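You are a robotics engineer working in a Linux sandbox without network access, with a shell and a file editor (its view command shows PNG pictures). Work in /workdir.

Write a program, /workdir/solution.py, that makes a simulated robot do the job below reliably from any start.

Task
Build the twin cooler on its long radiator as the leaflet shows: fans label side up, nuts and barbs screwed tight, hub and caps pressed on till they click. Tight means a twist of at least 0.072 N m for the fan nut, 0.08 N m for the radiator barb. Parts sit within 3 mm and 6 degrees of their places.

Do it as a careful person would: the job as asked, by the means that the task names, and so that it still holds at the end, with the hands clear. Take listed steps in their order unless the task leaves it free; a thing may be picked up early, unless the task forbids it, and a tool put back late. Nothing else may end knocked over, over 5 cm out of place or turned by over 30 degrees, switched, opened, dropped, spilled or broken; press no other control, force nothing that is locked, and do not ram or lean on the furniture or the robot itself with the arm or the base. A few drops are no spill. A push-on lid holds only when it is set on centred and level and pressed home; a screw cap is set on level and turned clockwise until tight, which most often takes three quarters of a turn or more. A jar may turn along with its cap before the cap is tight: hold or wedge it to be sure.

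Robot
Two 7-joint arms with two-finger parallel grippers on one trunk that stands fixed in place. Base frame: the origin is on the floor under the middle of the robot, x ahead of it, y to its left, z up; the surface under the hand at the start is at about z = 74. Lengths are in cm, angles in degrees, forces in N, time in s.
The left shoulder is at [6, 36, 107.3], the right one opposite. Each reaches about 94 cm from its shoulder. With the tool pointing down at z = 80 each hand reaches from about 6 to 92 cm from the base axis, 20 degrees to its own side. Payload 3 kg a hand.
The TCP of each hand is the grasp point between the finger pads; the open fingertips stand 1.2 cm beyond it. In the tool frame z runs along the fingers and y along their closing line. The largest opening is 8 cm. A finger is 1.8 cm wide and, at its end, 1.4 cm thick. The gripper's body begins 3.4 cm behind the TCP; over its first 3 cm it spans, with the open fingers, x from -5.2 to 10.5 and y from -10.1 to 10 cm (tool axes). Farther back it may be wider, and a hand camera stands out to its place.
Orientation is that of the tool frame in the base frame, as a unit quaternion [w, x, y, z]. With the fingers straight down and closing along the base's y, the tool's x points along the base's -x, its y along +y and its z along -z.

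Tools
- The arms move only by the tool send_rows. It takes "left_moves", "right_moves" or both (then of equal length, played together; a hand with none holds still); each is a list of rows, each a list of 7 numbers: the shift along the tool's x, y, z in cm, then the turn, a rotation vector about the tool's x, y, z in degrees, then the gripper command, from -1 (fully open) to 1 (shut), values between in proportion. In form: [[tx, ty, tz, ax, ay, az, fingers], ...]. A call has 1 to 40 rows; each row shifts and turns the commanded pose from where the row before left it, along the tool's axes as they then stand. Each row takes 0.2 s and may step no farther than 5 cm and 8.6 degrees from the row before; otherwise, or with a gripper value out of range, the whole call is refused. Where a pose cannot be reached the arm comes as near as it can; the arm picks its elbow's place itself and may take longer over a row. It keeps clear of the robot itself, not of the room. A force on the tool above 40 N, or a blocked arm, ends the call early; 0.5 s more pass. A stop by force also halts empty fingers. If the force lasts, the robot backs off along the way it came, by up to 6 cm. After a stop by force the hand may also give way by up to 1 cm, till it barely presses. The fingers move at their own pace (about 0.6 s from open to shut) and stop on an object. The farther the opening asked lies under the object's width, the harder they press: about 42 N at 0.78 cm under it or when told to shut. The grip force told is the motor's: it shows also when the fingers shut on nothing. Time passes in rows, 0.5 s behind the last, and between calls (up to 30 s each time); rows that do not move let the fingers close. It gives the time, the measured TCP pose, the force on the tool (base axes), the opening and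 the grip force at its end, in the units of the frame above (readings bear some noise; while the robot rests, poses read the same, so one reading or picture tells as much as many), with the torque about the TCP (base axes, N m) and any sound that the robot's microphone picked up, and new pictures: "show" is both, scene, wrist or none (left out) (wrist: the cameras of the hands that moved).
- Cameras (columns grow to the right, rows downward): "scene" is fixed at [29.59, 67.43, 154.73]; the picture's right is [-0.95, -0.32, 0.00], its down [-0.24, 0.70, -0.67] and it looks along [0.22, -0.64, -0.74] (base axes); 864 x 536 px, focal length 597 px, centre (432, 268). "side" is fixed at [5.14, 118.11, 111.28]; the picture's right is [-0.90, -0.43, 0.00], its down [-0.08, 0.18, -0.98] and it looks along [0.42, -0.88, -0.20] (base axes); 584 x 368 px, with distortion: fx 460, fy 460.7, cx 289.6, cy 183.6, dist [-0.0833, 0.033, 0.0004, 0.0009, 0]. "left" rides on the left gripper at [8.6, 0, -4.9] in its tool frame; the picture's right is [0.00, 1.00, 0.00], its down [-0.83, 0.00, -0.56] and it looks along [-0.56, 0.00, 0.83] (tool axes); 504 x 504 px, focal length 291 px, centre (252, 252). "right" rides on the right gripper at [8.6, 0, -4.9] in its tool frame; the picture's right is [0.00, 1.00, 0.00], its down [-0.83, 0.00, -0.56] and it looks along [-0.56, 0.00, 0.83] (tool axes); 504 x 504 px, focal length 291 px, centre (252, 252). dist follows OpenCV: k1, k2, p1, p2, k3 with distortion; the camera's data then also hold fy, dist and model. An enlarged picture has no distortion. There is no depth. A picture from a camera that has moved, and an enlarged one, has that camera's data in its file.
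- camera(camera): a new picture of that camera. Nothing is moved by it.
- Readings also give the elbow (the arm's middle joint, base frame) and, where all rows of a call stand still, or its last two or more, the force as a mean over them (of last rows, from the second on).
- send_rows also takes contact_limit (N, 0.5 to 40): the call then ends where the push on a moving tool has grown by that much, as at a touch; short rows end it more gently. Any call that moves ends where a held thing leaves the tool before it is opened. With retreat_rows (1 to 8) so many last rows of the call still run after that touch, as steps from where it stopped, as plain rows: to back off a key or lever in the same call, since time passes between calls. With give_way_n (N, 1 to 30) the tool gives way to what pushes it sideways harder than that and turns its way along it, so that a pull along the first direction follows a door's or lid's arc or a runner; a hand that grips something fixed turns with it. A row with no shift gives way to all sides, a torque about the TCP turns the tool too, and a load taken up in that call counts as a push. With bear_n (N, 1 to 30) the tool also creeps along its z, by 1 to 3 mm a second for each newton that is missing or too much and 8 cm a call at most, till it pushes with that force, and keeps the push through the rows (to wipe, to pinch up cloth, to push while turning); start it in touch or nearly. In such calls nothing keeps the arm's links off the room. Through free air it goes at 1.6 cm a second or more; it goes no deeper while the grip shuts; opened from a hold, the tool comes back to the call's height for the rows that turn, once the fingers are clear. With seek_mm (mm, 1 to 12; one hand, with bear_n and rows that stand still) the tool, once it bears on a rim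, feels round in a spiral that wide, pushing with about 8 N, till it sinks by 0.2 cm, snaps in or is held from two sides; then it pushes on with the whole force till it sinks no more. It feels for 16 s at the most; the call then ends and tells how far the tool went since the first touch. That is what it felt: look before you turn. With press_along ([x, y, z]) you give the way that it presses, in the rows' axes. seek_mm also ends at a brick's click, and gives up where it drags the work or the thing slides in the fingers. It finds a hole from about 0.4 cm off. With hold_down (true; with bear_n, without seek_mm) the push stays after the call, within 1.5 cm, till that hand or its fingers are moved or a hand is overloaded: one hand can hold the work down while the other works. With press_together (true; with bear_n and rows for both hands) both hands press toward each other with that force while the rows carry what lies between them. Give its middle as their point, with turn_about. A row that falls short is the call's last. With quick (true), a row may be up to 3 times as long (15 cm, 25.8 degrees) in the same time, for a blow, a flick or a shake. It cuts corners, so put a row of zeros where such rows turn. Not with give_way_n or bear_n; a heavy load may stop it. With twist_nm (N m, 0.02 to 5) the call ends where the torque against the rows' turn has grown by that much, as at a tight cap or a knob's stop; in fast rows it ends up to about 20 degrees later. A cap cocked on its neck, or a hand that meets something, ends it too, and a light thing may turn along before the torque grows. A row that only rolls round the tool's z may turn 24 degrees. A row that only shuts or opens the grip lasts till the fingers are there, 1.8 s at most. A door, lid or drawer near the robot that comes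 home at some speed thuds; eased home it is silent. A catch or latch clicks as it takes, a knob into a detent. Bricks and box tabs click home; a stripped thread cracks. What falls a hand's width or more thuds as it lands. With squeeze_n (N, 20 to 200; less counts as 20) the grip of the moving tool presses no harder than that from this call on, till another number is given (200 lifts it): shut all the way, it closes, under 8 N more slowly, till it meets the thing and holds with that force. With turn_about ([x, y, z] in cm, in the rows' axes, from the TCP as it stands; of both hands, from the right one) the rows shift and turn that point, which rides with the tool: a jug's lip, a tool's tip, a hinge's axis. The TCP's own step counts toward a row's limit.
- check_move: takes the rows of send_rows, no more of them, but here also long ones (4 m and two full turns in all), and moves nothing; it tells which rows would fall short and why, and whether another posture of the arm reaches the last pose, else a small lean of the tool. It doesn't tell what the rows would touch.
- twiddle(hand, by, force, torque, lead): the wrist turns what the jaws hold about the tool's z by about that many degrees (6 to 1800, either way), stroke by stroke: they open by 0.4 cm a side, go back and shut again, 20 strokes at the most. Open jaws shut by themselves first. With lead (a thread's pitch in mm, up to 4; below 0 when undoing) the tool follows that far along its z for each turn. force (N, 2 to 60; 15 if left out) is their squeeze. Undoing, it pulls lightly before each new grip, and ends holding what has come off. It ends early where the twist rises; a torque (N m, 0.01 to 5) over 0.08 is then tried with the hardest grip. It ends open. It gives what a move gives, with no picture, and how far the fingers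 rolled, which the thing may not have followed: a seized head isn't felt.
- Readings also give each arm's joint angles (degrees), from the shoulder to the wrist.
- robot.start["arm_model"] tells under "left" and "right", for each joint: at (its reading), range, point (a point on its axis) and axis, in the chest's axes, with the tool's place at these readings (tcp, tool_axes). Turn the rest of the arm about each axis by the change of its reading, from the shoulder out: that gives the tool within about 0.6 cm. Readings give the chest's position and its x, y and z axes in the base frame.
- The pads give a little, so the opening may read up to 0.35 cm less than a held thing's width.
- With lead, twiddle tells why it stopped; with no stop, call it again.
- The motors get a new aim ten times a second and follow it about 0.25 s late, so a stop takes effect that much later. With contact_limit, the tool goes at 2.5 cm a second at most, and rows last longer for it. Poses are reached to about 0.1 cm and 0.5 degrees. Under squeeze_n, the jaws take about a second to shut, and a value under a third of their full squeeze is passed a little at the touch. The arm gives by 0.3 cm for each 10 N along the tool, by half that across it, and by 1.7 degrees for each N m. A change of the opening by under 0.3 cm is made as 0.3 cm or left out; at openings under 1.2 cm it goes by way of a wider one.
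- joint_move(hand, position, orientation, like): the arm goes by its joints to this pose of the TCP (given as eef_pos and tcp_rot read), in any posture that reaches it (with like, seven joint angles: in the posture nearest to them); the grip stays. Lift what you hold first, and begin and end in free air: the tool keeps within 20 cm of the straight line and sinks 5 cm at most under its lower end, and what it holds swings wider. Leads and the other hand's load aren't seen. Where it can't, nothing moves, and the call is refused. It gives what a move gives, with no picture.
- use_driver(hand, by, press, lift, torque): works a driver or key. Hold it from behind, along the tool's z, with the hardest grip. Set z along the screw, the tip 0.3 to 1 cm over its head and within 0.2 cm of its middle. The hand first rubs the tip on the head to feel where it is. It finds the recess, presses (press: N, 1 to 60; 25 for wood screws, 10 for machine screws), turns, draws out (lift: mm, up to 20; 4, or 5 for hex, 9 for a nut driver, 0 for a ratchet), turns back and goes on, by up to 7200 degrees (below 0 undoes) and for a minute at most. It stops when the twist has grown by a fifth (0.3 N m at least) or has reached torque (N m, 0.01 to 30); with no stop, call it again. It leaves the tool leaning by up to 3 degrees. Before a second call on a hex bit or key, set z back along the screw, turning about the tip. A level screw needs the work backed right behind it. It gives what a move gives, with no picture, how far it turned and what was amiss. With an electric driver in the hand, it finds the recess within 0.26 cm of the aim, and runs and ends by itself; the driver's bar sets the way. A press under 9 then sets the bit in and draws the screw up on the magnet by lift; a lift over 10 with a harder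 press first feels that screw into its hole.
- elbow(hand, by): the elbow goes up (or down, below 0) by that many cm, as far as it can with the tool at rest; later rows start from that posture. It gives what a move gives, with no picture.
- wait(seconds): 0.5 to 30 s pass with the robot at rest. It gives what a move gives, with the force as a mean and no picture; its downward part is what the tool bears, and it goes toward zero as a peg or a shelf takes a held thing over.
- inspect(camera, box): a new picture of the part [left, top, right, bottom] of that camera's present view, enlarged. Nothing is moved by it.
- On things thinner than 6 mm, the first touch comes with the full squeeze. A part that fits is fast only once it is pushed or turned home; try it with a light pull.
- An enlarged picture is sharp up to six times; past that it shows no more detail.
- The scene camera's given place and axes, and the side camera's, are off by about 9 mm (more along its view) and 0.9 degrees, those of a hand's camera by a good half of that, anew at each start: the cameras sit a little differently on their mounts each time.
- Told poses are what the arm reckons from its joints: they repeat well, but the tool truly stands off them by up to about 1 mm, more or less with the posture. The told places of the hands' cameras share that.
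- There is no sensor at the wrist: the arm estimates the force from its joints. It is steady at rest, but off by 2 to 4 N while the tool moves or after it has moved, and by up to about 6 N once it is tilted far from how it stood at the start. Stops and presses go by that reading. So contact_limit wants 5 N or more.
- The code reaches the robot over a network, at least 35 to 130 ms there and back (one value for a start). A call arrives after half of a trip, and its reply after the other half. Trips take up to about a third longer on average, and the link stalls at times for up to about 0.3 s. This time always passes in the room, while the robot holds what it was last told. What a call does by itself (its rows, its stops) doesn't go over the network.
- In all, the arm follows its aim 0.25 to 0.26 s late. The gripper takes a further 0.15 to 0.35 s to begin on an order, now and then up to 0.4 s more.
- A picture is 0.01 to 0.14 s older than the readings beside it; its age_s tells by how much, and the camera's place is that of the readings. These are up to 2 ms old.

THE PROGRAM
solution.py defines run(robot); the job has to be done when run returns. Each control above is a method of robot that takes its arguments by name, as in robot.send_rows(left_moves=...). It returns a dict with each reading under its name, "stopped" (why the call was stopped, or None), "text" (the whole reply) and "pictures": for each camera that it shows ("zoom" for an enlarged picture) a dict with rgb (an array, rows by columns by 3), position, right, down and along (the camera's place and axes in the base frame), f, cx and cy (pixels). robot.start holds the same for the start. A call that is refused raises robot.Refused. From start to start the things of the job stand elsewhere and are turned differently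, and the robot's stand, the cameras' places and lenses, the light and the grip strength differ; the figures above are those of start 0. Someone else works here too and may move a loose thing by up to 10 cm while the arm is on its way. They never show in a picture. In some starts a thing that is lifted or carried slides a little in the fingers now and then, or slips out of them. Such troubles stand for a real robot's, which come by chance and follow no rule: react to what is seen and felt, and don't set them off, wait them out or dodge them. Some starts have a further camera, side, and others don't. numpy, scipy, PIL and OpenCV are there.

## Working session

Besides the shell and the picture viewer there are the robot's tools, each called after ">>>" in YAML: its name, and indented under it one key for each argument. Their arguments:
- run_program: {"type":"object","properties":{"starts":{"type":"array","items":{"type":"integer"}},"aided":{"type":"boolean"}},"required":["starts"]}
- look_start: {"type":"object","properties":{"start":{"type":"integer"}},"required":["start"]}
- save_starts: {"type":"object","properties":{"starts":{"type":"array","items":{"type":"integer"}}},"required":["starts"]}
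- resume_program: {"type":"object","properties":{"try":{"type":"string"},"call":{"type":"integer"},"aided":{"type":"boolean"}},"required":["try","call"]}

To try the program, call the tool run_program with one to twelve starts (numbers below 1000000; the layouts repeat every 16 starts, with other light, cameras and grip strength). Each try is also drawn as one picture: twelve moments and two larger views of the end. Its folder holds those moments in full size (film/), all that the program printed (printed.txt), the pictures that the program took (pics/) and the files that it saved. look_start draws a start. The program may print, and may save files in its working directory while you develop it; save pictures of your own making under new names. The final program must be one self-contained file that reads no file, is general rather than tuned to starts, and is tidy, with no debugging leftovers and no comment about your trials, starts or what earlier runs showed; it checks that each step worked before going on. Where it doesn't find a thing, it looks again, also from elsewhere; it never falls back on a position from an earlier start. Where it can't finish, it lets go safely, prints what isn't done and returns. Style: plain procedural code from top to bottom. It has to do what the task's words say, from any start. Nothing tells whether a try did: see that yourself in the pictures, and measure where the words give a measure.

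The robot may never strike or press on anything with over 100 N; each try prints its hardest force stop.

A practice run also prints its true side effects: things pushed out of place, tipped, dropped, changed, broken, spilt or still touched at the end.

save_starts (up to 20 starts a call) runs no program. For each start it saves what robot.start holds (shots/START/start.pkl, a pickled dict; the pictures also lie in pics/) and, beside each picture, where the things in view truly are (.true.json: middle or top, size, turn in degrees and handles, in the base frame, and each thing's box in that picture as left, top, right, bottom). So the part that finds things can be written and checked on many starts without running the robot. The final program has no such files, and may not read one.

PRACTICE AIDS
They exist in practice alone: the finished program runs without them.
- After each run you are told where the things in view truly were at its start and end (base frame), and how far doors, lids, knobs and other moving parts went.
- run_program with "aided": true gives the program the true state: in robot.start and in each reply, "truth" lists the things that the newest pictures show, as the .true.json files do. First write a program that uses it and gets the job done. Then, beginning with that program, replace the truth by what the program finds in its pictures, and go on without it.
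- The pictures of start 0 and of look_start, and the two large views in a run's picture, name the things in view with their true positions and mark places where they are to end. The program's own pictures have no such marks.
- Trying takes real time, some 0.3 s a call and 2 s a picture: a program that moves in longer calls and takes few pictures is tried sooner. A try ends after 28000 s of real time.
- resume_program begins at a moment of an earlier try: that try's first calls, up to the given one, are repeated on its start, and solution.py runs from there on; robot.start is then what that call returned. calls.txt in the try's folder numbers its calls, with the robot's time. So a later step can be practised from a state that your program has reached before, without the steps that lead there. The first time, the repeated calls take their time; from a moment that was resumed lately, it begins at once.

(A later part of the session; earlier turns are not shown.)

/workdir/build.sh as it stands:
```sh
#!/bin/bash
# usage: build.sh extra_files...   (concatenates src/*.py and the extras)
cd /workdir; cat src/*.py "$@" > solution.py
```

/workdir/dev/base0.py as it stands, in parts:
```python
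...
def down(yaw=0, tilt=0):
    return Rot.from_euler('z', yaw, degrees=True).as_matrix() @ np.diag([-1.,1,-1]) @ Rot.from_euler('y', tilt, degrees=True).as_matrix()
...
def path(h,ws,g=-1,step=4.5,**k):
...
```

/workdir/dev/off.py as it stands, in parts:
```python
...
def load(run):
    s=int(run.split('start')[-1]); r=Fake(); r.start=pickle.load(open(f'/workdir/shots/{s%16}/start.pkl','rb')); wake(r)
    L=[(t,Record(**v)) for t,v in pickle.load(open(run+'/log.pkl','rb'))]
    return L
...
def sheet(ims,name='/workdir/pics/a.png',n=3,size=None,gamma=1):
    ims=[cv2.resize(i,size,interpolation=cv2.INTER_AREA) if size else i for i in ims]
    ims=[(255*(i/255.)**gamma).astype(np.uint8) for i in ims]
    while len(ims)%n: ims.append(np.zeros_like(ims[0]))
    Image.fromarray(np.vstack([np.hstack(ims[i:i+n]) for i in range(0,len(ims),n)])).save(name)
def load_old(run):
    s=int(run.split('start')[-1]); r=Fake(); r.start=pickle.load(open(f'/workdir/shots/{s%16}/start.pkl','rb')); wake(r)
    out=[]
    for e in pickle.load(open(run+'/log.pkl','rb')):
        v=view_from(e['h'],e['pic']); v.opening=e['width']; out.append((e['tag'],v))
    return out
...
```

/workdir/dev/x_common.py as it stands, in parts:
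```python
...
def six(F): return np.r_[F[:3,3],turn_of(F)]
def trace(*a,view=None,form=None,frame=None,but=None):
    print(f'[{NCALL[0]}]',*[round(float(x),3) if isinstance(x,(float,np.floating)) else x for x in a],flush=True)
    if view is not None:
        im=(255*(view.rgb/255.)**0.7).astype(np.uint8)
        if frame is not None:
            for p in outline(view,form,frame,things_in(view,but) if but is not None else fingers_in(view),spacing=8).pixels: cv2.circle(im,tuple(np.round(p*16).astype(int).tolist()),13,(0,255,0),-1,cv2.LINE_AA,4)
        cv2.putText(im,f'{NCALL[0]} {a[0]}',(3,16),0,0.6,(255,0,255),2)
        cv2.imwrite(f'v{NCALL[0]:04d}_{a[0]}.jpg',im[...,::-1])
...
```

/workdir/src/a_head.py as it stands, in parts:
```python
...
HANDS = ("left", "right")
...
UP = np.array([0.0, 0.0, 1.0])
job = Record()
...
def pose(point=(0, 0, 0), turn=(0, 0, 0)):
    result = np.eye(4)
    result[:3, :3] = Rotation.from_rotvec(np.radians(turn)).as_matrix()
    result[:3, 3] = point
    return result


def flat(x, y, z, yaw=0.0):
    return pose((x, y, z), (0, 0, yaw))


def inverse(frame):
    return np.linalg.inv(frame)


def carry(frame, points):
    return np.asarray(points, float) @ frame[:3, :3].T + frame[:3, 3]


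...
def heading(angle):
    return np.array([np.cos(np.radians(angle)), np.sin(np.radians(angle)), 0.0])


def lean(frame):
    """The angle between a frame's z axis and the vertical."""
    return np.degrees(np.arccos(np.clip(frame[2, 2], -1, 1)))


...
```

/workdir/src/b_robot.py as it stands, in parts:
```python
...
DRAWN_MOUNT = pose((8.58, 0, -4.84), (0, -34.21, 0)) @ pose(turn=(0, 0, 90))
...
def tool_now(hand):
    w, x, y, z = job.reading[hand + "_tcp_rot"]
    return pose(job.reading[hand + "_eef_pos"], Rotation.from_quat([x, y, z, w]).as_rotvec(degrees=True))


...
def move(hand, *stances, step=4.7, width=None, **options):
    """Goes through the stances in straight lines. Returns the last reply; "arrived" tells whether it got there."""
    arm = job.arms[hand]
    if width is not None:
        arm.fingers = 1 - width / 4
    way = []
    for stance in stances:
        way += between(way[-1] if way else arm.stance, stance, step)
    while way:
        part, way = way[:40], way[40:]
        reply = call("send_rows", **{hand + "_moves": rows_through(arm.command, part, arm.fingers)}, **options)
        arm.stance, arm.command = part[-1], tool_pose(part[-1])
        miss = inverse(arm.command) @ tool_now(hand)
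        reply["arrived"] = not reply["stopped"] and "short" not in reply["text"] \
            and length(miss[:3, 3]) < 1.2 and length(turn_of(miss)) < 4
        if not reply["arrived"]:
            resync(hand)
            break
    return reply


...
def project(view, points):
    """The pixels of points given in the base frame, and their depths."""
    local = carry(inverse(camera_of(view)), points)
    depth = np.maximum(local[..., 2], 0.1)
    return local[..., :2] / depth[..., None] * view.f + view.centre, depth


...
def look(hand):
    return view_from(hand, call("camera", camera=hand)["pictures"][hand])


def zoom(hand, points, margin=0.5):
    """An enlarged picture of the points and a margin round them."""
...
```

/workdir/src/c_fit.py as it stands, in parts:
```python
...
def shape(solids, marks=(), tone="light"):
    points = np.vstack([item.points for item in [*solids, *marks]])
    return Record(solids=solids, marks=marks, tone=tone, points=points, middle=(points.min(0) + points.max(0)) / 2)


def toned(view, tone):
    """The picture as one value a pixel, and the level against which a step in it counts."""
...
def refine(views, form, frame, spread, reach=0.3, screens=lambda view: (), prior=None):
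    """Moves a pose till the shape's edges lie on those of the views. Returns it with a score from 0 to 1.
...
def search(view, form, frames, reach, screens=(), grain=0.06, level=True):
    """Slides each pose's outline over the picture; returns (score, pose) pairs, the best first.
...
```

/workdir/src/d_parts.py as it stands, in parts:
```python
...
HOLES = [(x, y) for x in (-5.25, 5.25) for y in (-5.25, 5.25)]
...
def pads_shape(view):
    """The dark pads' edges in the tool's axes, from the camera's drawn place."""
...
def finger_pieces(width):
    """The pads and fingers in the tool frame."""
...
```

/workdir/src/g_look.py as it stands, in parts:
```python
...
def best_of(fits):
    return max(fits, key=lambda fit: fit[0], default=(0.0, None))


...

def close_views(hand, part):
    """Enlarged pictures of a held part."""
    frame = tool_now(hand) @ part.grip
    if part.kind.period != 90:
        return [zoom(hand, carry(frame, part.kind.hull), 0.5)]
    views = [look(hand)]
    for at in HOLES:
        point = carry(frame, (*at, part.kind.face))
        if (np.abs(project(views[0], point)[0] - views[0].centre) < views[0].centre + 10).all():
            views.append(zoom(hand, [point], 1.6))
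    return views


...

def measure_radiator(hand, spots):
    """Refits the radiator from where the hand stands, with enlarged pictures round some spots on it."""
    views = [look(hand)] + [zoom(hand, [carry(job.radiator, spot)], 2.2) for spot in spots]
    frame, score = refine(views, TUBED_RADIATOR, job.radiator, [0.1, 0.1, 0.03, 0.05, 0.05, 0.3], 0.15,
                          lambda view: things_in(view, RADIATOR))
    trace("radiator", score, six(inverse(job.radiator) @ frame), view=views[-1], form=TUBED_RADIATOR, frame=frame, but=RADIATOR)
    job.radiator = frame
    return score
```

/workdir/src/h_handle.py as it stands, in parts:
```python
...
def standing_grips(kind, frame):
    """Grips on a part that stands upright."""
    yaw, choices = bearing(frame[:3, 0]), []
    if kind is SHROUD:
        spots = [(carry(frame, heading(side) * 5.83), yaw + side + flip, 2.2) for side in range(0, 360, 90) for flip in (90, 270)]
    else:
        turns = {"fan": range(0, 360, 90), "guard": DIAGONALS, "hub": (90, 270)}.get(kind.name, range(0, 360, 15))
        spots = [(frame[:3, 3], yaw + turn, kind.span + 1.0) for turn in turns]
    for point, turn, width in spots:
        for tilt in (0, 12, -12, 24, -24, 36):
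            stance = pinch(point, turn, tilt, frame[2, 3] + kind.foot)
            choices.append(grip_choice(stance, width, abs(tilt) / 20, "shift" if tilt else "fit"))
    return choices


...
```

```bash
cd /workdir; python3 - <<'E'
s=open('src/g_look.py').read()
a=s.index('def close_views'); b=s.index('def measure_radiator')
s=s[:a]+'''def agreement(views, form, frame, screens):
    return refine(views, form, frame, [0.02] * 3 + [0.1] * 3, 0.06, screens)[1]


def feel_grip(hand, play=0.03):
    """Measures how the held part sits in the fingers. play: how far it may have moved, other than by sliding down."""
    part = job.arms[hand].held
    kind, before = part.kind, tool_now(hand) @ part.grip
    views = [look(hand) if kind.period == 90 else zoom(hand, carry(before, kind.hull), 1.0)]
    before, spread = views[0].tool @ part.grip, [play, play, 0.08] + [0.5 if kind.period == 90 else 1] * 3
    slides = [pose(way * far) for way in (-UP, views[0].tool[:3, 2])[:1 + (lean(views[0].tool) < 170)]
              for far in np.arange(0.15, 1.2, 0.15)]
    fits = [refine(views, kind.form, guess @ before, spread, 0.1, fingers_in)[::-1] for guess in [np.eye(4), *slides]]
    score, frame = best_of([(fits[0][0] + 0.03, fits[0][1]), *fits])
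    if kind.period == 90:
        for point in carry(frame, [(*at, kind.face) for at in HOLES]):
            if (np.abs(project(views[0], point)[0] - views[0].centre) < views[0].centre + 10).all():
                views.append(zoom(hand, [point], 1.6))
        frame, score = refine(views, kind.form, frame, spread, 0.12, fingers_in)
    part.grip = inverse(views[0].tool) @ frame
    trace("grip", kind.name, score, six(inverse(views[0].tool) @ frame @ inverse(before) @ views[0].tool), lean(frame), view=views[0], form=kind.form, frame=frame)
    return score


'''+s[b:]
open('src/g_look.py','w').write(s)
s=open('src/b_robot.py').read()
s=s.replace('''        if not reply["arrived"]:
''','''        if not reply["arrived"]:
            trace("not arrived", hand, reply["stopped"], six(miss), reply[hand + "_ft_force"], "short" in reply["text"])
''')
open('src/b_robot.py','w').write(s)
E
./build.sh dev/x_common.py dev/x2.py
```

```text
(no output)
```

>>> run_program:
  starts: [32]
  aided: true

```text
start 32: the program crashed; ended at 21 s after 24 calls; force stops 0; side effects: none; picture: runs/011_start32/film.png
truly, at the start (base frame, cm): long radiator middle [65.5, -8.8, 77.7], turned 85.0 degrees; fan shroud middle [44.3, 0.3, 74.5], turned -93.0 degrees; radiator fan middle [60.9, 17.5, 75.2], turned -116.0 degrees; finger guard middle [42.8, 14.5, 74.7], turned -90.0 degrees; fan shroud middle [44.7, -13.7, 74.5], turned -91.0 degrees; radiator fan middle [60.3, -33.3, 75.2], turned -90.0 degrees; finger guard middle [45.0, -31.8, 74.7], turned -85.0 degrees; radiator barb middle [76.8, -45.9, 75.0], turned -64.0 degrees; radiator barb middle [40.3, -49.4, 75.0], turned 165.0 degrees; fan hub middle [76.2, 35.1, 74.8], turned 88.0 degrees;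 fan nut middle [37.5, 24.7, 74.8], turned -51.0 degrees; fan nut middle [36.0, 34.3, 74.8], turned -175.0 degrees; fan nut middle [53.4, 33.7, 74.8], turned 62.0 degrees; fan nut middle [35.0, 2.4, 74.8], turned 173.0 degrees; stud cap middle [41.6, -41.0, 74.6], turned 123.0 degrees; stud cap middle [47.0, -50.3, 74.6], turned -30.0 degrees
truly, at the end (base frame, cm): long radiator middle [65.5, -8.8, 77.7], turned 85.0 degrees; fan shroud middle [44.3, 0.3, 74.5], turned -93.0 degrees; radiator fan middle [60.9, 17.5, 75.2], turned -116.0 degrees; finger guard middle [42.8, 14.5, 74.7], turned -90.0 degrees; fan shroud middle [44.7, -13.7, 74.5], turned -91.0 degrees; radiator fan middle [60.3, -33.3, 75.2], turned -90.0 degrees; finger guard middle [45.0, -31.8, 74.7], turned -85.0 degrees; radiator barb middle [76.8, -45.9, 75.0], turned -64.0 degrees; radiator barb middle [40.3, -49.4, 75.0], turned 165.0 degrees; fan hub middle [76.2, 35.1, 74.8], turned 88.0 degrees; fan nut middle [37.5, 24.7, 74.8], turned -51.0 degrees; fan nut middle [36.0, 34.3, 74.8], turned -175.0 degrees; fan nut middle [53.4, 33.7, 74.8], turned 62.0 degrees; fan nut middle [35.0, 2.4, 74.8], turned 173.0 degrees; stud cap middle [41.6, -41.0, 74.6], turned 123.0 degrees; stud cap middle [47.0, -50.3, 74.6], turned -30.0 degrees
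[10] True
[18] radiator 0.657 [ 0.09  -0.056  0.04  -0.008  0.06  -0.027]
[18] saved cal0
[21] study shroud 0.749 0.589
[21] grips 2 [  44.468    6.061   75.259 -182.742    0.       0.   ] 0.422
[24] hover 0.739 [-0.002  0.027 -0.034 -0.185  0.31   0.154] 0.359
Traceback (most recent call last):
  File "solution.py", line 1095, in run
    p=near_part(SHROUD,44,0); fetch(h,p); put_plate(h,p,6,3.0,-90)
                              ~~~~~^^^^^
  File "solution.py", line 1087, in fetch
    v=study(h,part); G=grips(h,part.kind,part.frame,ground(part),[use]); trace('grips',len(G),G[0].stance,G[0].cost); take(h,part,v,G[0])
                                                                                                                      ~~~~^^^^^^^^^^^^^^^
  File "solution.py", line 1007, in take
    choice = min(again, key=lambda other: length((other.stance - choice.stance) * [1, 1, 1, 0.1, 0.1, 0]) + 0.2 * other.cost)
ValueError: min() iterable argument is empty
```

```bash
cd /workdir; python3 - <<'E'
s=open('src/h_handle.py').read()
s=s.replace("carry(frame, heading(side) * 5.83), yaw + side + flip, 2.2)","carry(frame, heading(side) * 5.65), yaw + side + flip, 1.4)")
s=s.replace("choice = min(again, key=","choice = min(again or [choice], key=")
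open('src/h_handle.py','w').write(s)
E
./build.sh dev/x_common.py dev/x2.py
```

```text
(no output)
```

>>> run_program:
  starts: [32]
  aided: true

```text
start 32: the program crashed; ended at 88 s after 120 calls; force stops 0; side effects: none; picture: runs/012_start32/film.png
truly, at the start (base frame, cm): long radiator middle [65.5, -8.8, 77.7], turned 85.0 degrees; fan shroud middle [44.3, 0.3, 74.5], turned -93.0 degrees; radiator fan middle [60.9, 17.5, 75.2], turned -116.0 degrees; finger guard middle [42.8, 14.5, 74.7], turned -90.0 degrees; fan shroud middle [44.7, -13.7, 74.5], turned -91.0 degrees; radiator fan middle [60.3, -33.3, 75.2], turned -90.0 degrees; finger guard middle [45.0, -31.8, 74.7], turned -85.0 degrees; radiator barb middle [76.8, -45.9, 75.0], turned -64.0 degrees; radiator barb middle [40.3, -49.4, 75.0], turned 165.0 degrees; fan hub middle [76.2, 35.1, 74.8], turned 88.0 degrees; fan nut middle [37.5, 24.7, 74.8], turned -51.0 degrees; fan nut middle [36.0, 34.3, 74.8], turned -175.0 degrees; fan nut middle [53.4, 33.7, 74.8], turned 62.0 degrees; fan nut middle [35.0, 2.4, 74.8], turned 173.0 degrees; stud cap middle [41.6, -41.0, 74.6], turned 123.0 degrees; stud cap middle [47.0, -50.3, 74.6], turned -30.0 degrees
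truly, at the end (base frame, cm): long radiator middle [70.7, -9.5, 77.7], turned 87.0 degrees; fan shroud middle [62.7, -2.6, 76.6], turned -3.0 degrees; radiator fan middle [61.2, -0.1, 78.9], turned 64.0 degrees; finger guard middle [66.7, -3.9, 82.0], turned -10.0 degrees; fan shroud middle [44.7, -13.7, 74.5], turned -91.0 degrees; radiator fan middle [60.3, -33.3, 75.2], turned -90.0 degrees; finger guard middle [45.0, -31.8, 74.7], turned -85.0 degrees; radiator barb middle [76.8, -45.9, 75.0], turned -64.0 degrees; radiator barb middle [40.3, -49.4, 75.0], turned 165.0 degrees; fan hub middle [76.2, 35.1, 74.8], turned 88.0 degrees; fan nut middle [37.5, 24.7, 74.8], turned -51.0 degrees; fan nut middle [36.0, 34.3, 74.8], turned -175.0 degrees; fan nut middle [53.4, 33.7, 74.8], turned 62.0 degrees; fan nut middle [35.0, 2.4, 74.8], turned 173.0 degrees; stud cap middle [41.6, -41.0, 74.6], turned 123.0 degrees; stud cap middle [47.0, -50.3, 74.6], turned -30.0 degrees
7 [0.019 0.008 0.01  0.007 0.029 0.082] 0.018
[79] radiator 0.078 [-0.02  -0.01  -0.003  0.03   0.052 -0.306]
[79] seat stance [ 66.027  -3.47   80.652 -95.752   0.19   -0.002]
[80] above seat 2.888 None tcp [66.22 -3.44 83.54] F [1.8 1.5 2.2] w 3.92 []
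[81] not arrived left stopped in row 1 (left hand): the force on the tool changed by as much as was asked; the commanded pose now lies on the row's line, as far along as the tool got [-0.013  0.166 -3.208  0.074 -0.275  0.248] [1.5, 0.5, 0.6] False
[81] above seat 2.808 stopped in row 1 (left hand): the force on the tool changed by as much as was asked; the commanded pose now lies on the row's line, as far along as the tool got tcp [66.19 -3.51 83.46] F [1.5 0.5 0.6] w 3.92 []
[84] after
[87] study guard 0.548 0.452
[87] grips 4 [  42.694   14.474   75.773 -134.824    0.       0.   ] 0.702
[90] hover 0.485 [-0.003 -0.011 -0.004  0.39  -0.102  0.197] 0.329
[92] down None [-0.111  0.106  0.001]
[94] shut 2.68 35.9 [2.1, -0.8, 1.2]
[100] grip guard 0.433 [ 0.045 -0.173 -0.024 -0.225 -0.318  0.027] 0.029
[108] grip guard 0.254 [-0.132  0.04   0.034 -0.15   1.794 -0.159] 2.537
[113] radiator 0.089 [ 0.006 -0.057 -0.139 -0.037 -0.026  0.036]
[113] seat stance [ 65.967  -3.354  82.161 -50.549  -1.472  -0.324]
[114] not arrived left stopped in row 1 (left hand): the force on the tool changed by as much as was asked; the commanded pose now lies on the row's line, as far along as the tool got [-0.637 -0.237 -1.562 -1.521  0.267  0.553] [1.8, 0.6, 1.2] False
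[114] above seat 1.809 stopped in row 1 (left hand): the force on the tool changed by as much as was asked; the commanded pose now lies on the row's line, as far along as the tool got tcp [66.17 -3.96 83.97] F [1.8 0.6 1.2] w 2.64 []
[117] after
[117] saved guard0
[120] study nut 0.843 0.865
Traceback (most recent call last):
  File "solution.py", line 1098, in run
    p=near_part(NUT,37,24); fetch(h,p)
                            ~~~~~^^^^^
  File "solution.py", line 1087, in fetch
    v=study(h,part); G=grips(h,part.kind,part.frame,ground(part),[use]); trace('grips',len(G),G[0].stance,G[0].cost); take(h,part,v,G[0])
                                                                                              ~^^^
IndexError: list index out of range
```

```bash
cd /workdir; cat dev/collect1.py; cat > /tmp/t.py <<'E'
exec(open('/workdir/dev/off.py').read())
ims=[]
for s in (1,2,7):
    L=load(f'runs/007_start{s}') if 0 else load_old(f'runs/007_start{s}')
    print([t for t,v in L])
    ims+=[v.rgb for t,v in L if str(t).startswith('survey') or (isinstance(t,tuple) and t[0]=='survey')]
sheet(ims,n=4,size=(380,380))
E
python3 /tmp/t.py; ls runs/007_start*/log.pkl
```

```text
import pickle
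def run(robot):
    wake(robot); LOG=[]
    T={t['name']:t for t in robot.start['truth']}
    rad=T['long radiator']; c=np.array(rad['centre'])
    def keep(tag,v): LOG.append((tag,v))
    move('left',(42,25,108,0,34)); move('right',(42,-40,108,0,34))
    for h,y in (('left',20),('right',-40)):
        for x in (45,72):
            move(h,aimed(h,np.array([x,y,TABLE]),42,0,34.2)); keep('survey',look(h))
            for b in ([0,0,270,270],[234,0,504,270],[0,170,270,440],[234,170,504,440]):
                keep('quad',view_from(h,call('inspect',camera=h,box=b)['pictures']['zoom']))
        for w in (8,1.6):
            set_fingers(h,w); keep('fingers',look(h))
            for ys in (((-5,-4),(4,5)) if w==8 else ((-1.6,1.6),)):
                keep('fingerz',zoom(h,carry(tool_now(h),[(x,y,z) for x in(-.9,.9) for y in ys for z in(-.6,1.2)]),0.7))
        set_fingers(h,8)
        s=1 if h=='left' else -1
        for yaw,tilt in ((0,34),(-60,20),(-90,0),(0,0),(60,20),(90,0)):
            tgt=np.array([c[0]-2,c[1]+s*3,77])
            st=aimed(h,tgt,26,yaw*s,tilt); st[2]=max(st[2],98)
            move(h,st); keep('rad',look(h))
            keep('radz',zoom(h,[c+[dx,dy,0] for dx in(-6,6) for dy in (s*15,0)]))
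        move(h,(38,s*45-5,108,0,34))
    pickle.dump([(t,vars(v)) for t,v in LOG],open('log.pkl','wb'))
runs/007_start0/log.pkl
runs/007_start1/log.pkl
runs/007_start11/log.pkl
runs/007_start12/log.pkl
runs/007_start13/log.pkl
runs/007_start2/log.pkl
runs/007_start3/log.pkl
runs/007_start7/log.pkl
runs/007_start9/log.pklTraceback (most recent call last):
  File "/tmp/t.py", line 4, in <module>
    L=load(f'runs/007_start{s}') if 0 else load_old(f'runs/007_start{s}')
                                           ~~~~~~~~^^^^^^^^^^^^^^^^^^^^^^
  File "<string>", line 25, in load_old
TypeError: tuple indices must be integers or slices, not str
```

```bash
cd /workdir; cat > /tmp/t.py <<'E'
exec(open('/workdir/dev/off.py').read())
ims=[]
for s in (1,2,7):
    L=load(f'runs/007_start{s}')
    ims+=[v.rgb for t,v in L if t=='survey']
sheet(ims,n=4,size=(380,380))
E
python3 /tmp/t.py
```

```text
(no output)
```

View /workdir/pics/a.png

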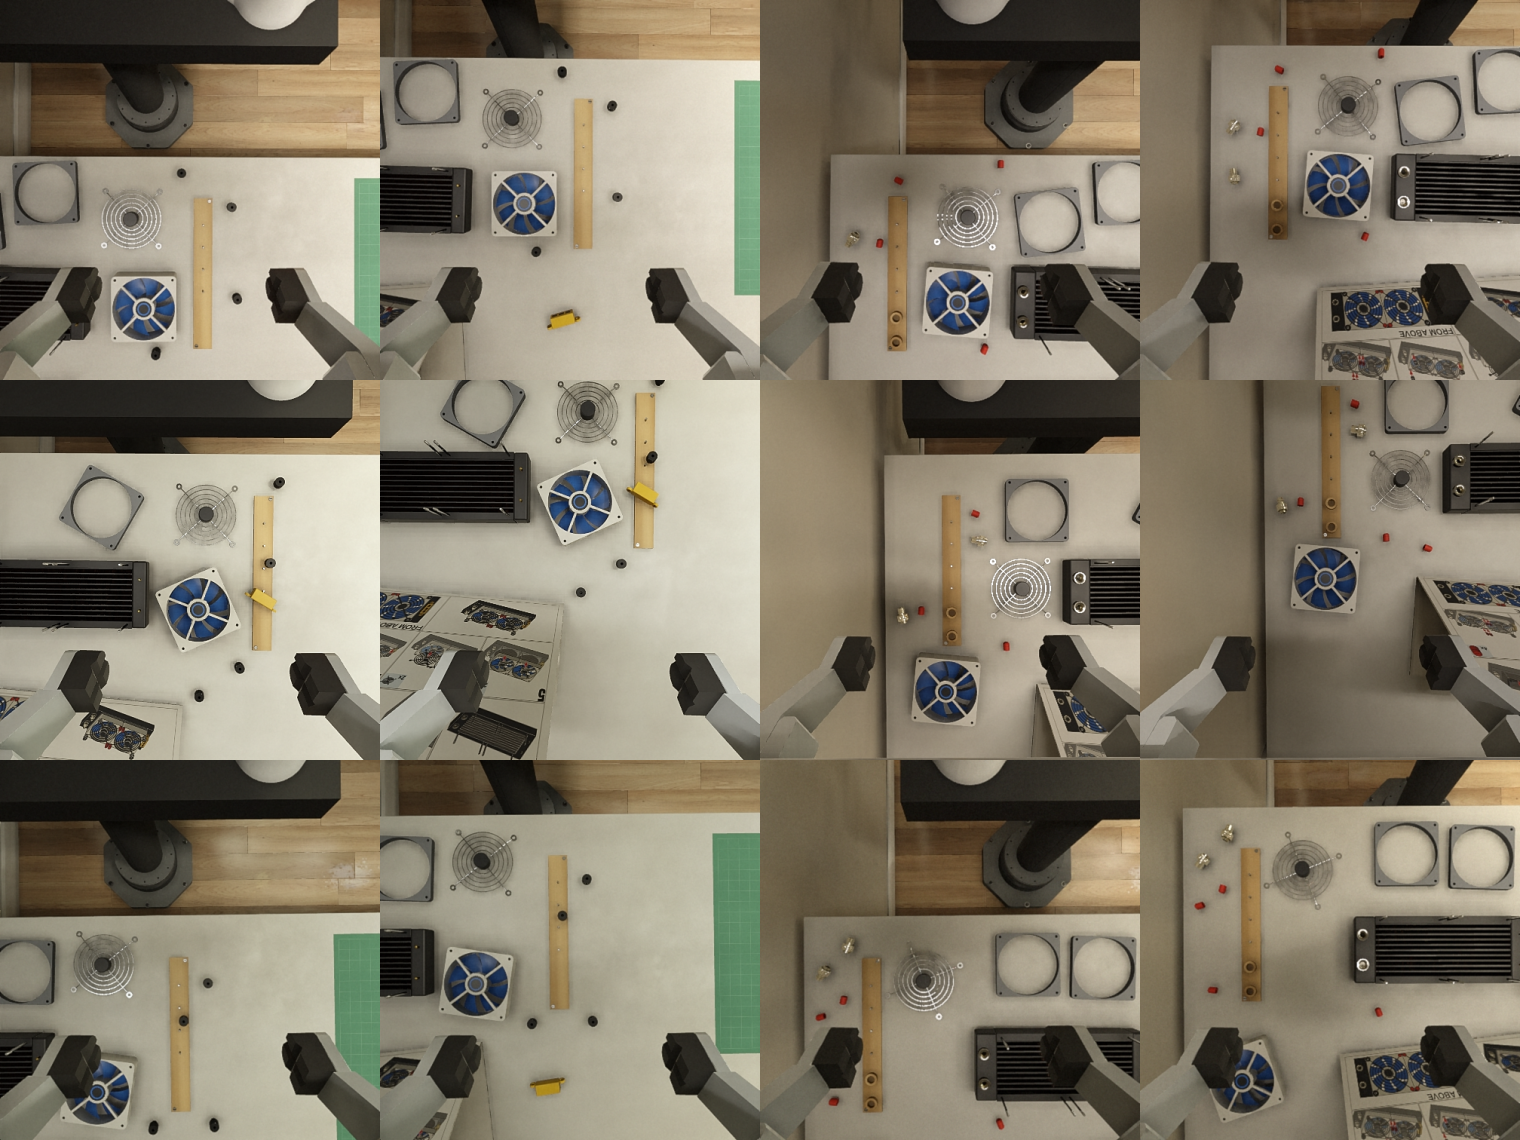

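```bash
cd /workdir; cat > dev/leaf0.py <<'E'
exec(open('/workdir/dev/off.py').read())
def calib(L):
    for h in HANDS:
        V=[Record(**vars(v)) for t,v in L if t in('fingers','fingerz') and v.hand==h]; V=[V[0],V[1],V[2],V[4]]
        for v in V: v.tool=np.eye(4)
        job.arms[h].mount,at,fits=DRAWN_MOUNT,DRAWN_MOUNT[:3,3],[]
        starts=[pose(at*share) for share in np.arange(0.86,1.15,0.02)]
        for _,frame in search(V[0],pads_shape(V[0]),starts,2.2,grain=0.05,level=False)[:3]:
            for some,reach in ((V[:1],0.2),(V,0.15)): frame,score=refine(some,pads_shape,frame,[0.5]*3+[0.4]*3,reach,prior=pose(at))
            fits.append((score,frame))
        score,frame=best_of(fits); job.arms[h].mount=pose(at)@inverse(frame)@DRAWN_MOUNT
def loadc(s):
    L=load(f'/workdir/runs/007_start{s}'); f=f'/workdir/dev/mount{s}.pkl'
    for t,v in L: v.held=None
    if not os.path.exists(f): calib(L); pickle.dump({h:job.arms[h].mount for h in HANDS},open(f,'wb'))
    for h,m in pickle.load(open(f,'rb')).items(): job.arms[h].mount=m
    return L
E
cat > /tmp/t.py <<'E'
exec(open('/workdir/dev/leaf0.py').read())
def unhidden(view):
    m=np.ones(view.rgb.shape[:2],np.float32)
    for p in finger_pieces(view.opening):
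        px=project(view,carry(view.tool,p.points))[0]; cv2.fillConvexPoly(m,cv2.convexHull(np.clip(px,-3000,3000).astype(np.int32)),0)
    return cv2.erode(m,np.ones((15,15)))
def bp(view,s):
    l=np.log(toned(view,'light')[0]+10); d=cv2.GaussianBlur(l,(0,0),s)-cv2.GaussianBlur(l,(0,0),3*s); return np.tanh(d*6)*unhidden(view)
def samp(im,view,P):
    px=project(view,P)[0].astype(np.float32); return cv2.remap(im,px,None,cv2.INTER_LINEAR)
ims=[]
for s in (0,1,2,3,7,9,11,12,13):
    L=loadc(s); R=[v for t,v in L if t=='rad']; V=[R[3],R[9]]
    B=[bp(v,2) for v in V]; t0=time.time()
    U,W=np.meshgrid(np.arange(-40,40,.5),np.arange(0.5,30,.5)); G=np.dstack([0*U,U,W])
    def sc(x,yaw,ln):
        F=flat(x,-10,74,yaw)@pose(turn=(0,ln,0)); P=carry(F,G); a,b=[samp(i,v,P) for i,v in zip(B,V)]
        return (a*b).sum()
    res=max((sc(x,yaw,28),x,yaw) for x in np.arange(52,92,.7) for yaw in range(-24,25,3))
    from scipy.optimize import minimize
    o=minimize(lambda p:-sc(*p),[res[1],res[2],28],method='Nelder-Mead',options=dict(xatol=.02,fatol=.1,initial_simplex=np.array([res[1],res[2],28])+np.vstack([np.zeros(3),np.diag([.5,1.5,2])])))
    print(s,np.array(res),o.x,-o.fun,time.time()-t0)
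    F=flat(o.x[0],-10,74,o.x[1])@pose(turn=(0,o.x[2],0)); U,W=np.meshgrid(np.arange(35,-35,-.14),np.arange(35,-3,-.14)); P=carry(F,np.dstack([0*U,U,W]))
    ims.append((sum(samp(v.rgb,v,P)/2. for v in V)).astype(np.uint8))
sheet(ims,n=3,gamma=0.8)
E
python3 /tmp/t.py
```

```text
0 [593.204  76.5     0.   ] [76.51  -0.184 27.661] 594.4150390625 0.6761343479156494
1 [462.59  56.9   -9.  ] [57.318 -9.403 28.423] 471.55169677734375 0.6176004409790039
2 [498.976  69.5    -9.   ] [69.53  -7.792 30.538] 507.15899658203125 0.6302659511566162
3 [493.524  70.9    24.   ] [68.114 60.545 86.87 ] 1129.555419921875 0.6467578411102295
7 [345.248  82.1     6.   ] [81.51   6.646 31.082] 362.6921691894531 0.595104455947876
9 [508.892  81.4    -3.   ] [81.42  -2.77  29.371] 515.0040893554688 0.6134433746337891
11 [561.084  86.3    12.   ] [70.059 66.461 84.783] 1382.65478515625 0.6954619884490967
12 [364.754  73.     24.   ] [71.905 23.876 32.772] 383.96466064453125 0.6134278774261475
13 [657.84  80.    24.  ] [64.967 58.888 85.543] 1310.7532958984375 0.675044059753418
```

View /workdir/pics/a.png

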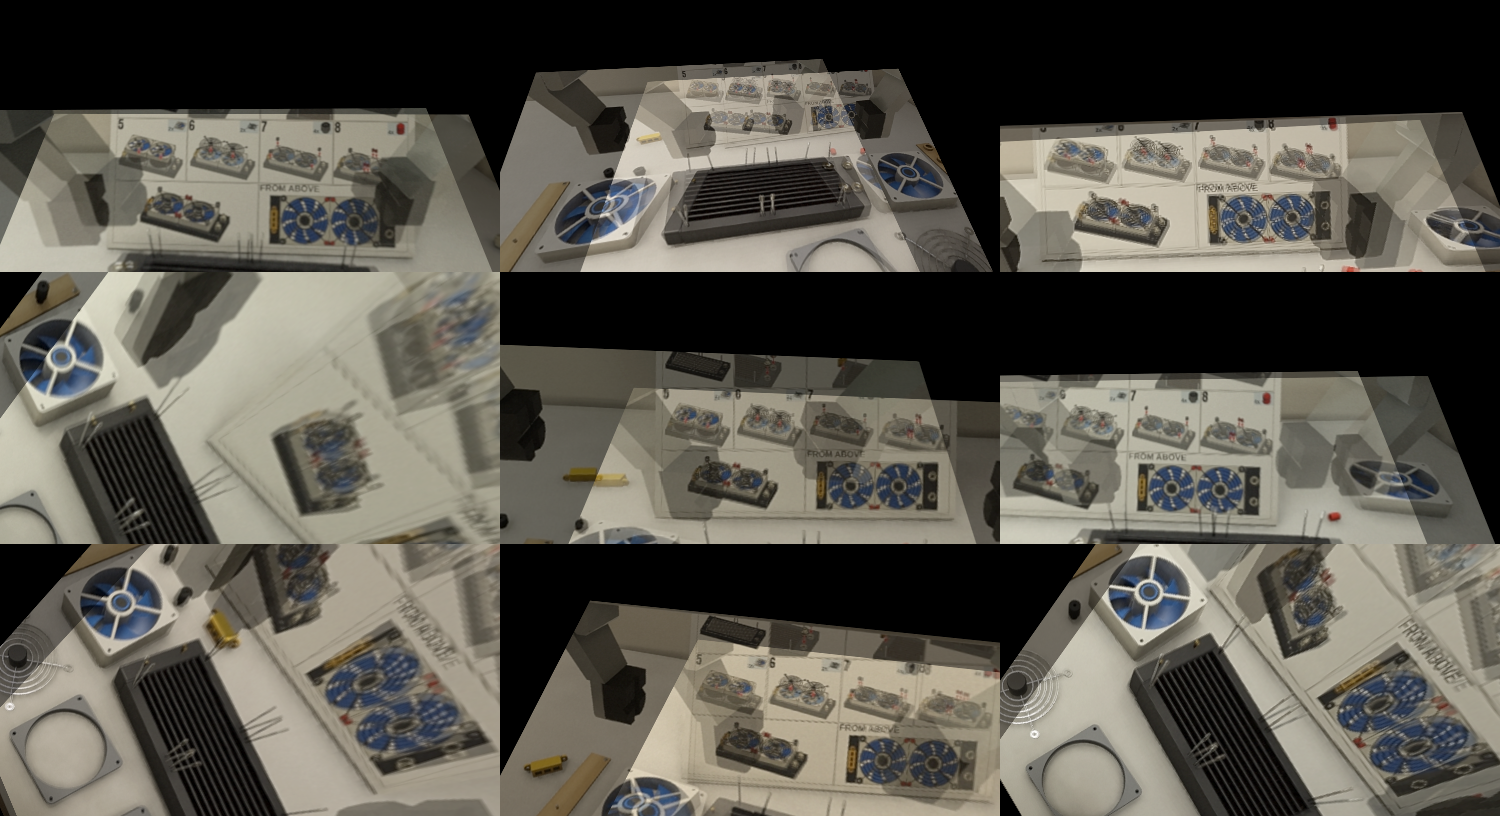

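```bash
cd /workdir; cat > /tmp/t.py <<'E'
exec(open('/workdir/dev/leaf0.py').read())
ims=[]
for s in range(16):
    st=pickle.load(open(f'shots/{s}/start.pkl','rb')); print(s,st['left_eef_pos'],st['right_eef_pos'],list(st['pictures']),st['pictures']['scene']['position'])
    if s in (1,3,5,11,13,14): ims+=[st['pictures']['left']['rgb'],st['pictures']['right']['rgb']]
sheet(ims,n=4,size=(330,330))
E
python3 /tmp/t.py
```

```text
0 [48.14, 6.18, 103.83] [43.24, -33.22, 103.94] ['scene', 'right', 'left', 'side'] [ 29.59  67.43 154.73]
1 [48.22, 5.49, 102.78] [43.91, -45.74, 108.93] ['scene', 'right', 'left', 'side'] [ 66.76  63.32 150.12]
2 [55.32, 2.48, 103.7] [33.87, -34.84, 109.01] ['scene', 'right', 'left', 'side'] [ 67.81  73.46 142.59]
3 [67.49, 12.82, 101.34] [42.49, -29.51, 99.6] ['scene', 'right', 'left', 'side'] [ 85.96  78.75 116.16]
4 [65.67, 17.71, 100.39] [56.77, -34.24, 105.78] ['scene', 'right', 'left', 'side'] [ 99.33  44.9  157.34]
5 [48.48, -1.18, 102.29] [39.16, -42.93, 102.56] ['scene', 'right', 'left', 'side'] [ 91.48 -39.09 214.5 ]
6 [55.21, 10.78, 101.16] [42.05, -31.38, 98.57] ['scene', 'right', 'left', 'side'] [  2.81  84.06 116.48]
7 [52.47, -2.58, 99.32] [37.34, -46.75, 109.17] ['scene', 'right', 'left', 'side'] [ 27.6    6.73 188.55]
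8 [54.46, -0.92, 108.36] [34.17, -40.81, 106.8] ['scene', 'right', 'left', 'side'] [ -8.32  -1.59 149.66]
9 [48.02, 6.73, 103.87] [47.98, -38.2, 103.48] ['scene', 'right', 'left', 'side'] [ 31.67  69.55 151.17]
10 [59.84, 12.92, 104.3] [46.6, -30.15, 104.58] ['scene', 'right', 'left', 'side'] [ 47.12  27.48 219.3 ]
11 [57.56, 19.45, 101.92] [57.76, -30.64, 100.65] ['scene', 'right', 'left', 'side'] [ 10.46  62.36 141.69]
12 [51.76, -1.06, 106.89] [38.63, -56.68, 104.9] ['scene', 'right', 'left', 'side'] [ 95.33  69.72 170.92]
13 [64.36, 11.22, 100.21] [60.17, -33.34, 105.99] ['scene', 'right', 'left', 'side'] [ 99.43   9.66 212.74]
14 [48.24, 5.16, 100.51] [52.04, -42.12, 102.28] ['scene', 'right', 'left', 'side'] [ 27.26  13.96 180.01]
15 [40.57, 6.31, 109.35] [50.88, -41.9, 105.78] ['scene', 'right', 'left', 'side'] [ 71.86  -1.48 183.21]
```

View /workdir/pics/a.png

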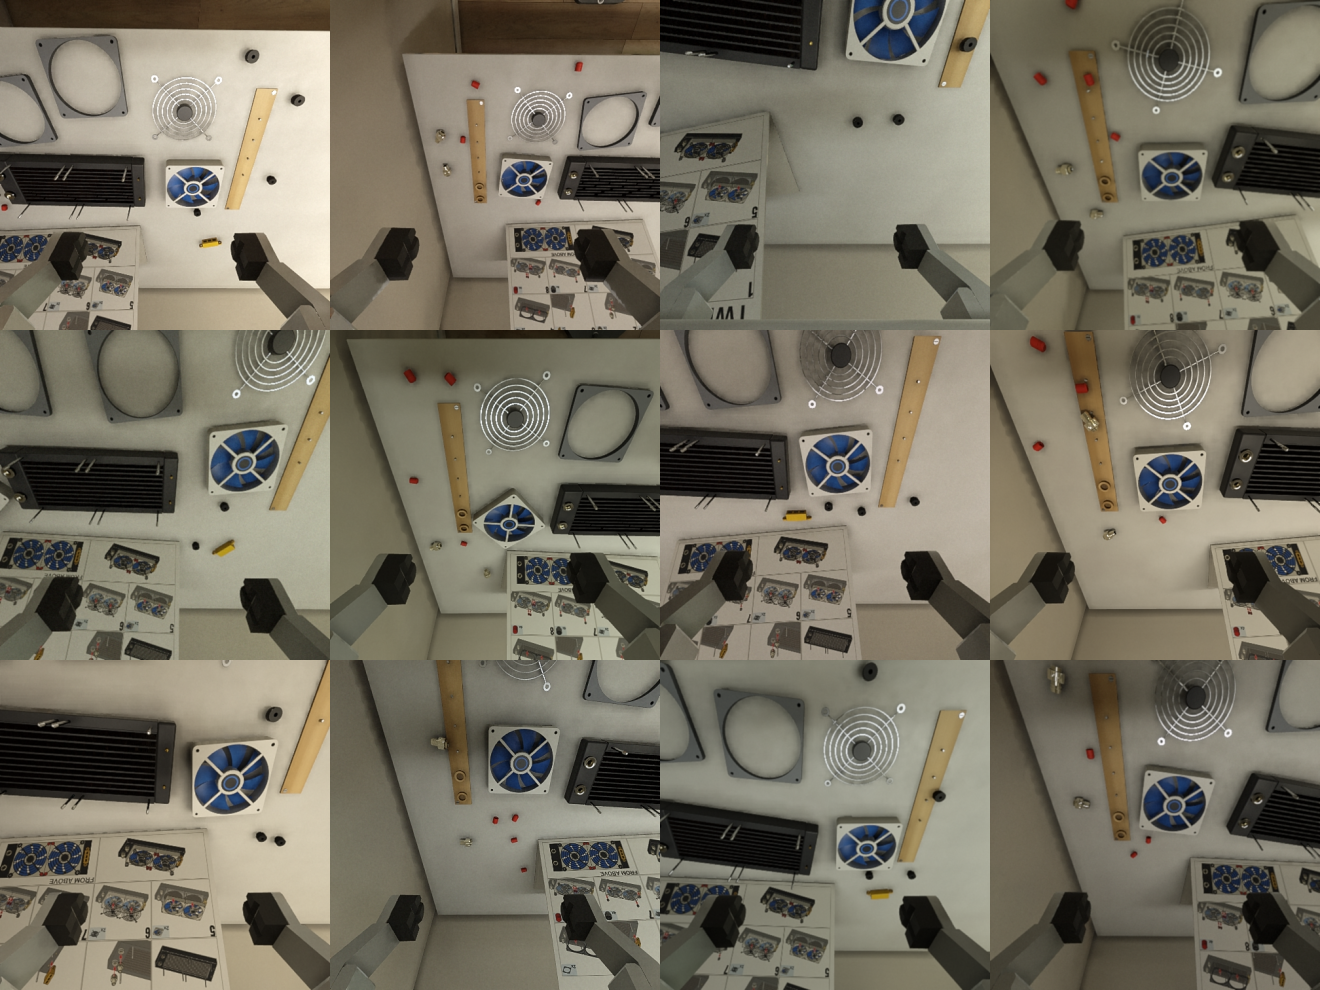

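```bash
cd /workdir; cat > /tmp/t.py <<'E'
exec(open('/workdir/dev/leaf0.py').read())
from scipy.optimize import minimize
def unhidden(view):
    m=np.ones(view.rgb.shape[:2],np.float32)
    for p in finger_pieces(view.opening):
        px=project(view,carry(view.tool,p.points))[0]; cv2.fillConvexPoly(m,cv2.convexHull(np.clip(px,-3000,3000).astype(np.int32)),0)
    return cv2.erode(m,np.ones((15,15)))
def bp(view,s):
    l=np.log(toned(view,'light')[0]+10); d=cv2.GaussianBlur(l,(0,0),s)-cv2.GaussianBlur(l,(0,0),3*s); return np.tanh(d*8)*unhidden(view)
def samp(im,view,P):
    px=project(view,P)[0].astype(np.float32); return cv2.remap(im,px,None,cv2.INTER_LINEAR)
ims=[]
for s in (0,1,2,3,7,9,11,12,13):
    L=loadc(s); R=[v for t,v in L if t=='rad']; V=[R[3],R[9]]+[job.arms[h].lens for h in HANDS]
    B=[bp(v,1.5) for v in V]; t0=time.time()
    U,W=np.meshgrid(np.arange(-40,40,.5),np.arange(5,28,.5)); G=np.dstack([0*U,U,W])
    def sc(x,yaw,ln):
        F=flat(x,-10,74,yaw)@pose(turn=(0,ln,0)); P=carry(F,G); a=np.array([samp(i,v,P) for i,v in zip(B,V)])
        return (a.sum(0)**2-(a**2).sum(0)).sum()
    res=max((sc(x,yaw,28),x,yaw) for x in np.arange(52,92,.7) for yaw in range(-21,22,3))
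    o=minimize(lambda p:-sc(*p),[res[1],res[2],28],method='Nelder-Mead',options=dict(xatol=.02,fatol=.1,initial_simplex=np.array([res[1],res[2],28])+np.vstack([np.zeros(3),np.diag([.5,1.5,2])])))
    print(s,np.array(res),o.x,-o.fun,time.time()-t0)
    F=flat(o.x[0],-10,74,o.x[1])@pose(turn=(0,o.x[2],0)); U,W=np.meshgrid(np.arange(32,-32,-.1),np.arange(35,-2,-.1)); P=carry(F,np.dstack([0*U,U,W]))
    if s in (0,1,7,12):
        M=[samp(unhidden(v),v,P)[...,None] for v in V]
        im=(sum(samp(v.rgb,v,P)*m for v,m in zip(V,M))/(sum(M)+1e-6)).astype(np.uint8)
        for u in range(0,640,50):
            for w in range(0,370,50): cv2.drawMarker(im,(u+20,w),(0,255,0),cv2.MARKER_CROSS,5,1)
        ims.append(im)
sheet(ims,n=2,gamma=0.8)
E
python3 /tmp/t.py
```

```text
0 [3158.887   75.8     -3.   ] [74.942 -2.503 31.739] 3431.500732421875 0.9207892417907715
1 [2284.541   54.1     -3.   ] [53.893 -3.214 31.255] 2342.582275390625 0.8970670700073242
2 [3339.981   68.1     -3.   ] [67.747 -3.876 31.266] 3710.05078125 0.8674170970916748
3 [2093.79   71.6    12.  ] [70.989 12.205 30.565] 2259.61181640625 0.8619563579559326
7 [2064.514   82.1      6.   ] [81.034  6.665 33.376] 2288.12060546875 0.8623621463775635
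9 [3741.169   80.      -9.   ] [79.706 -7.456 32.765] 4184.857421875 0.8412325382232666
11 [2123.53   84.2     6.  ] [84.014  7.548 32.054] 2337.072265625 0.8413667678833008
12 [2304.55   73.7    18.  ] [72.851 18.129 32.291] 2554.64794921875 0.8405301570892334
13 [4270.698   79.3      3.   ] [78.499  3.047 32.058] 4594.23193359375 0.8032848834991455
```

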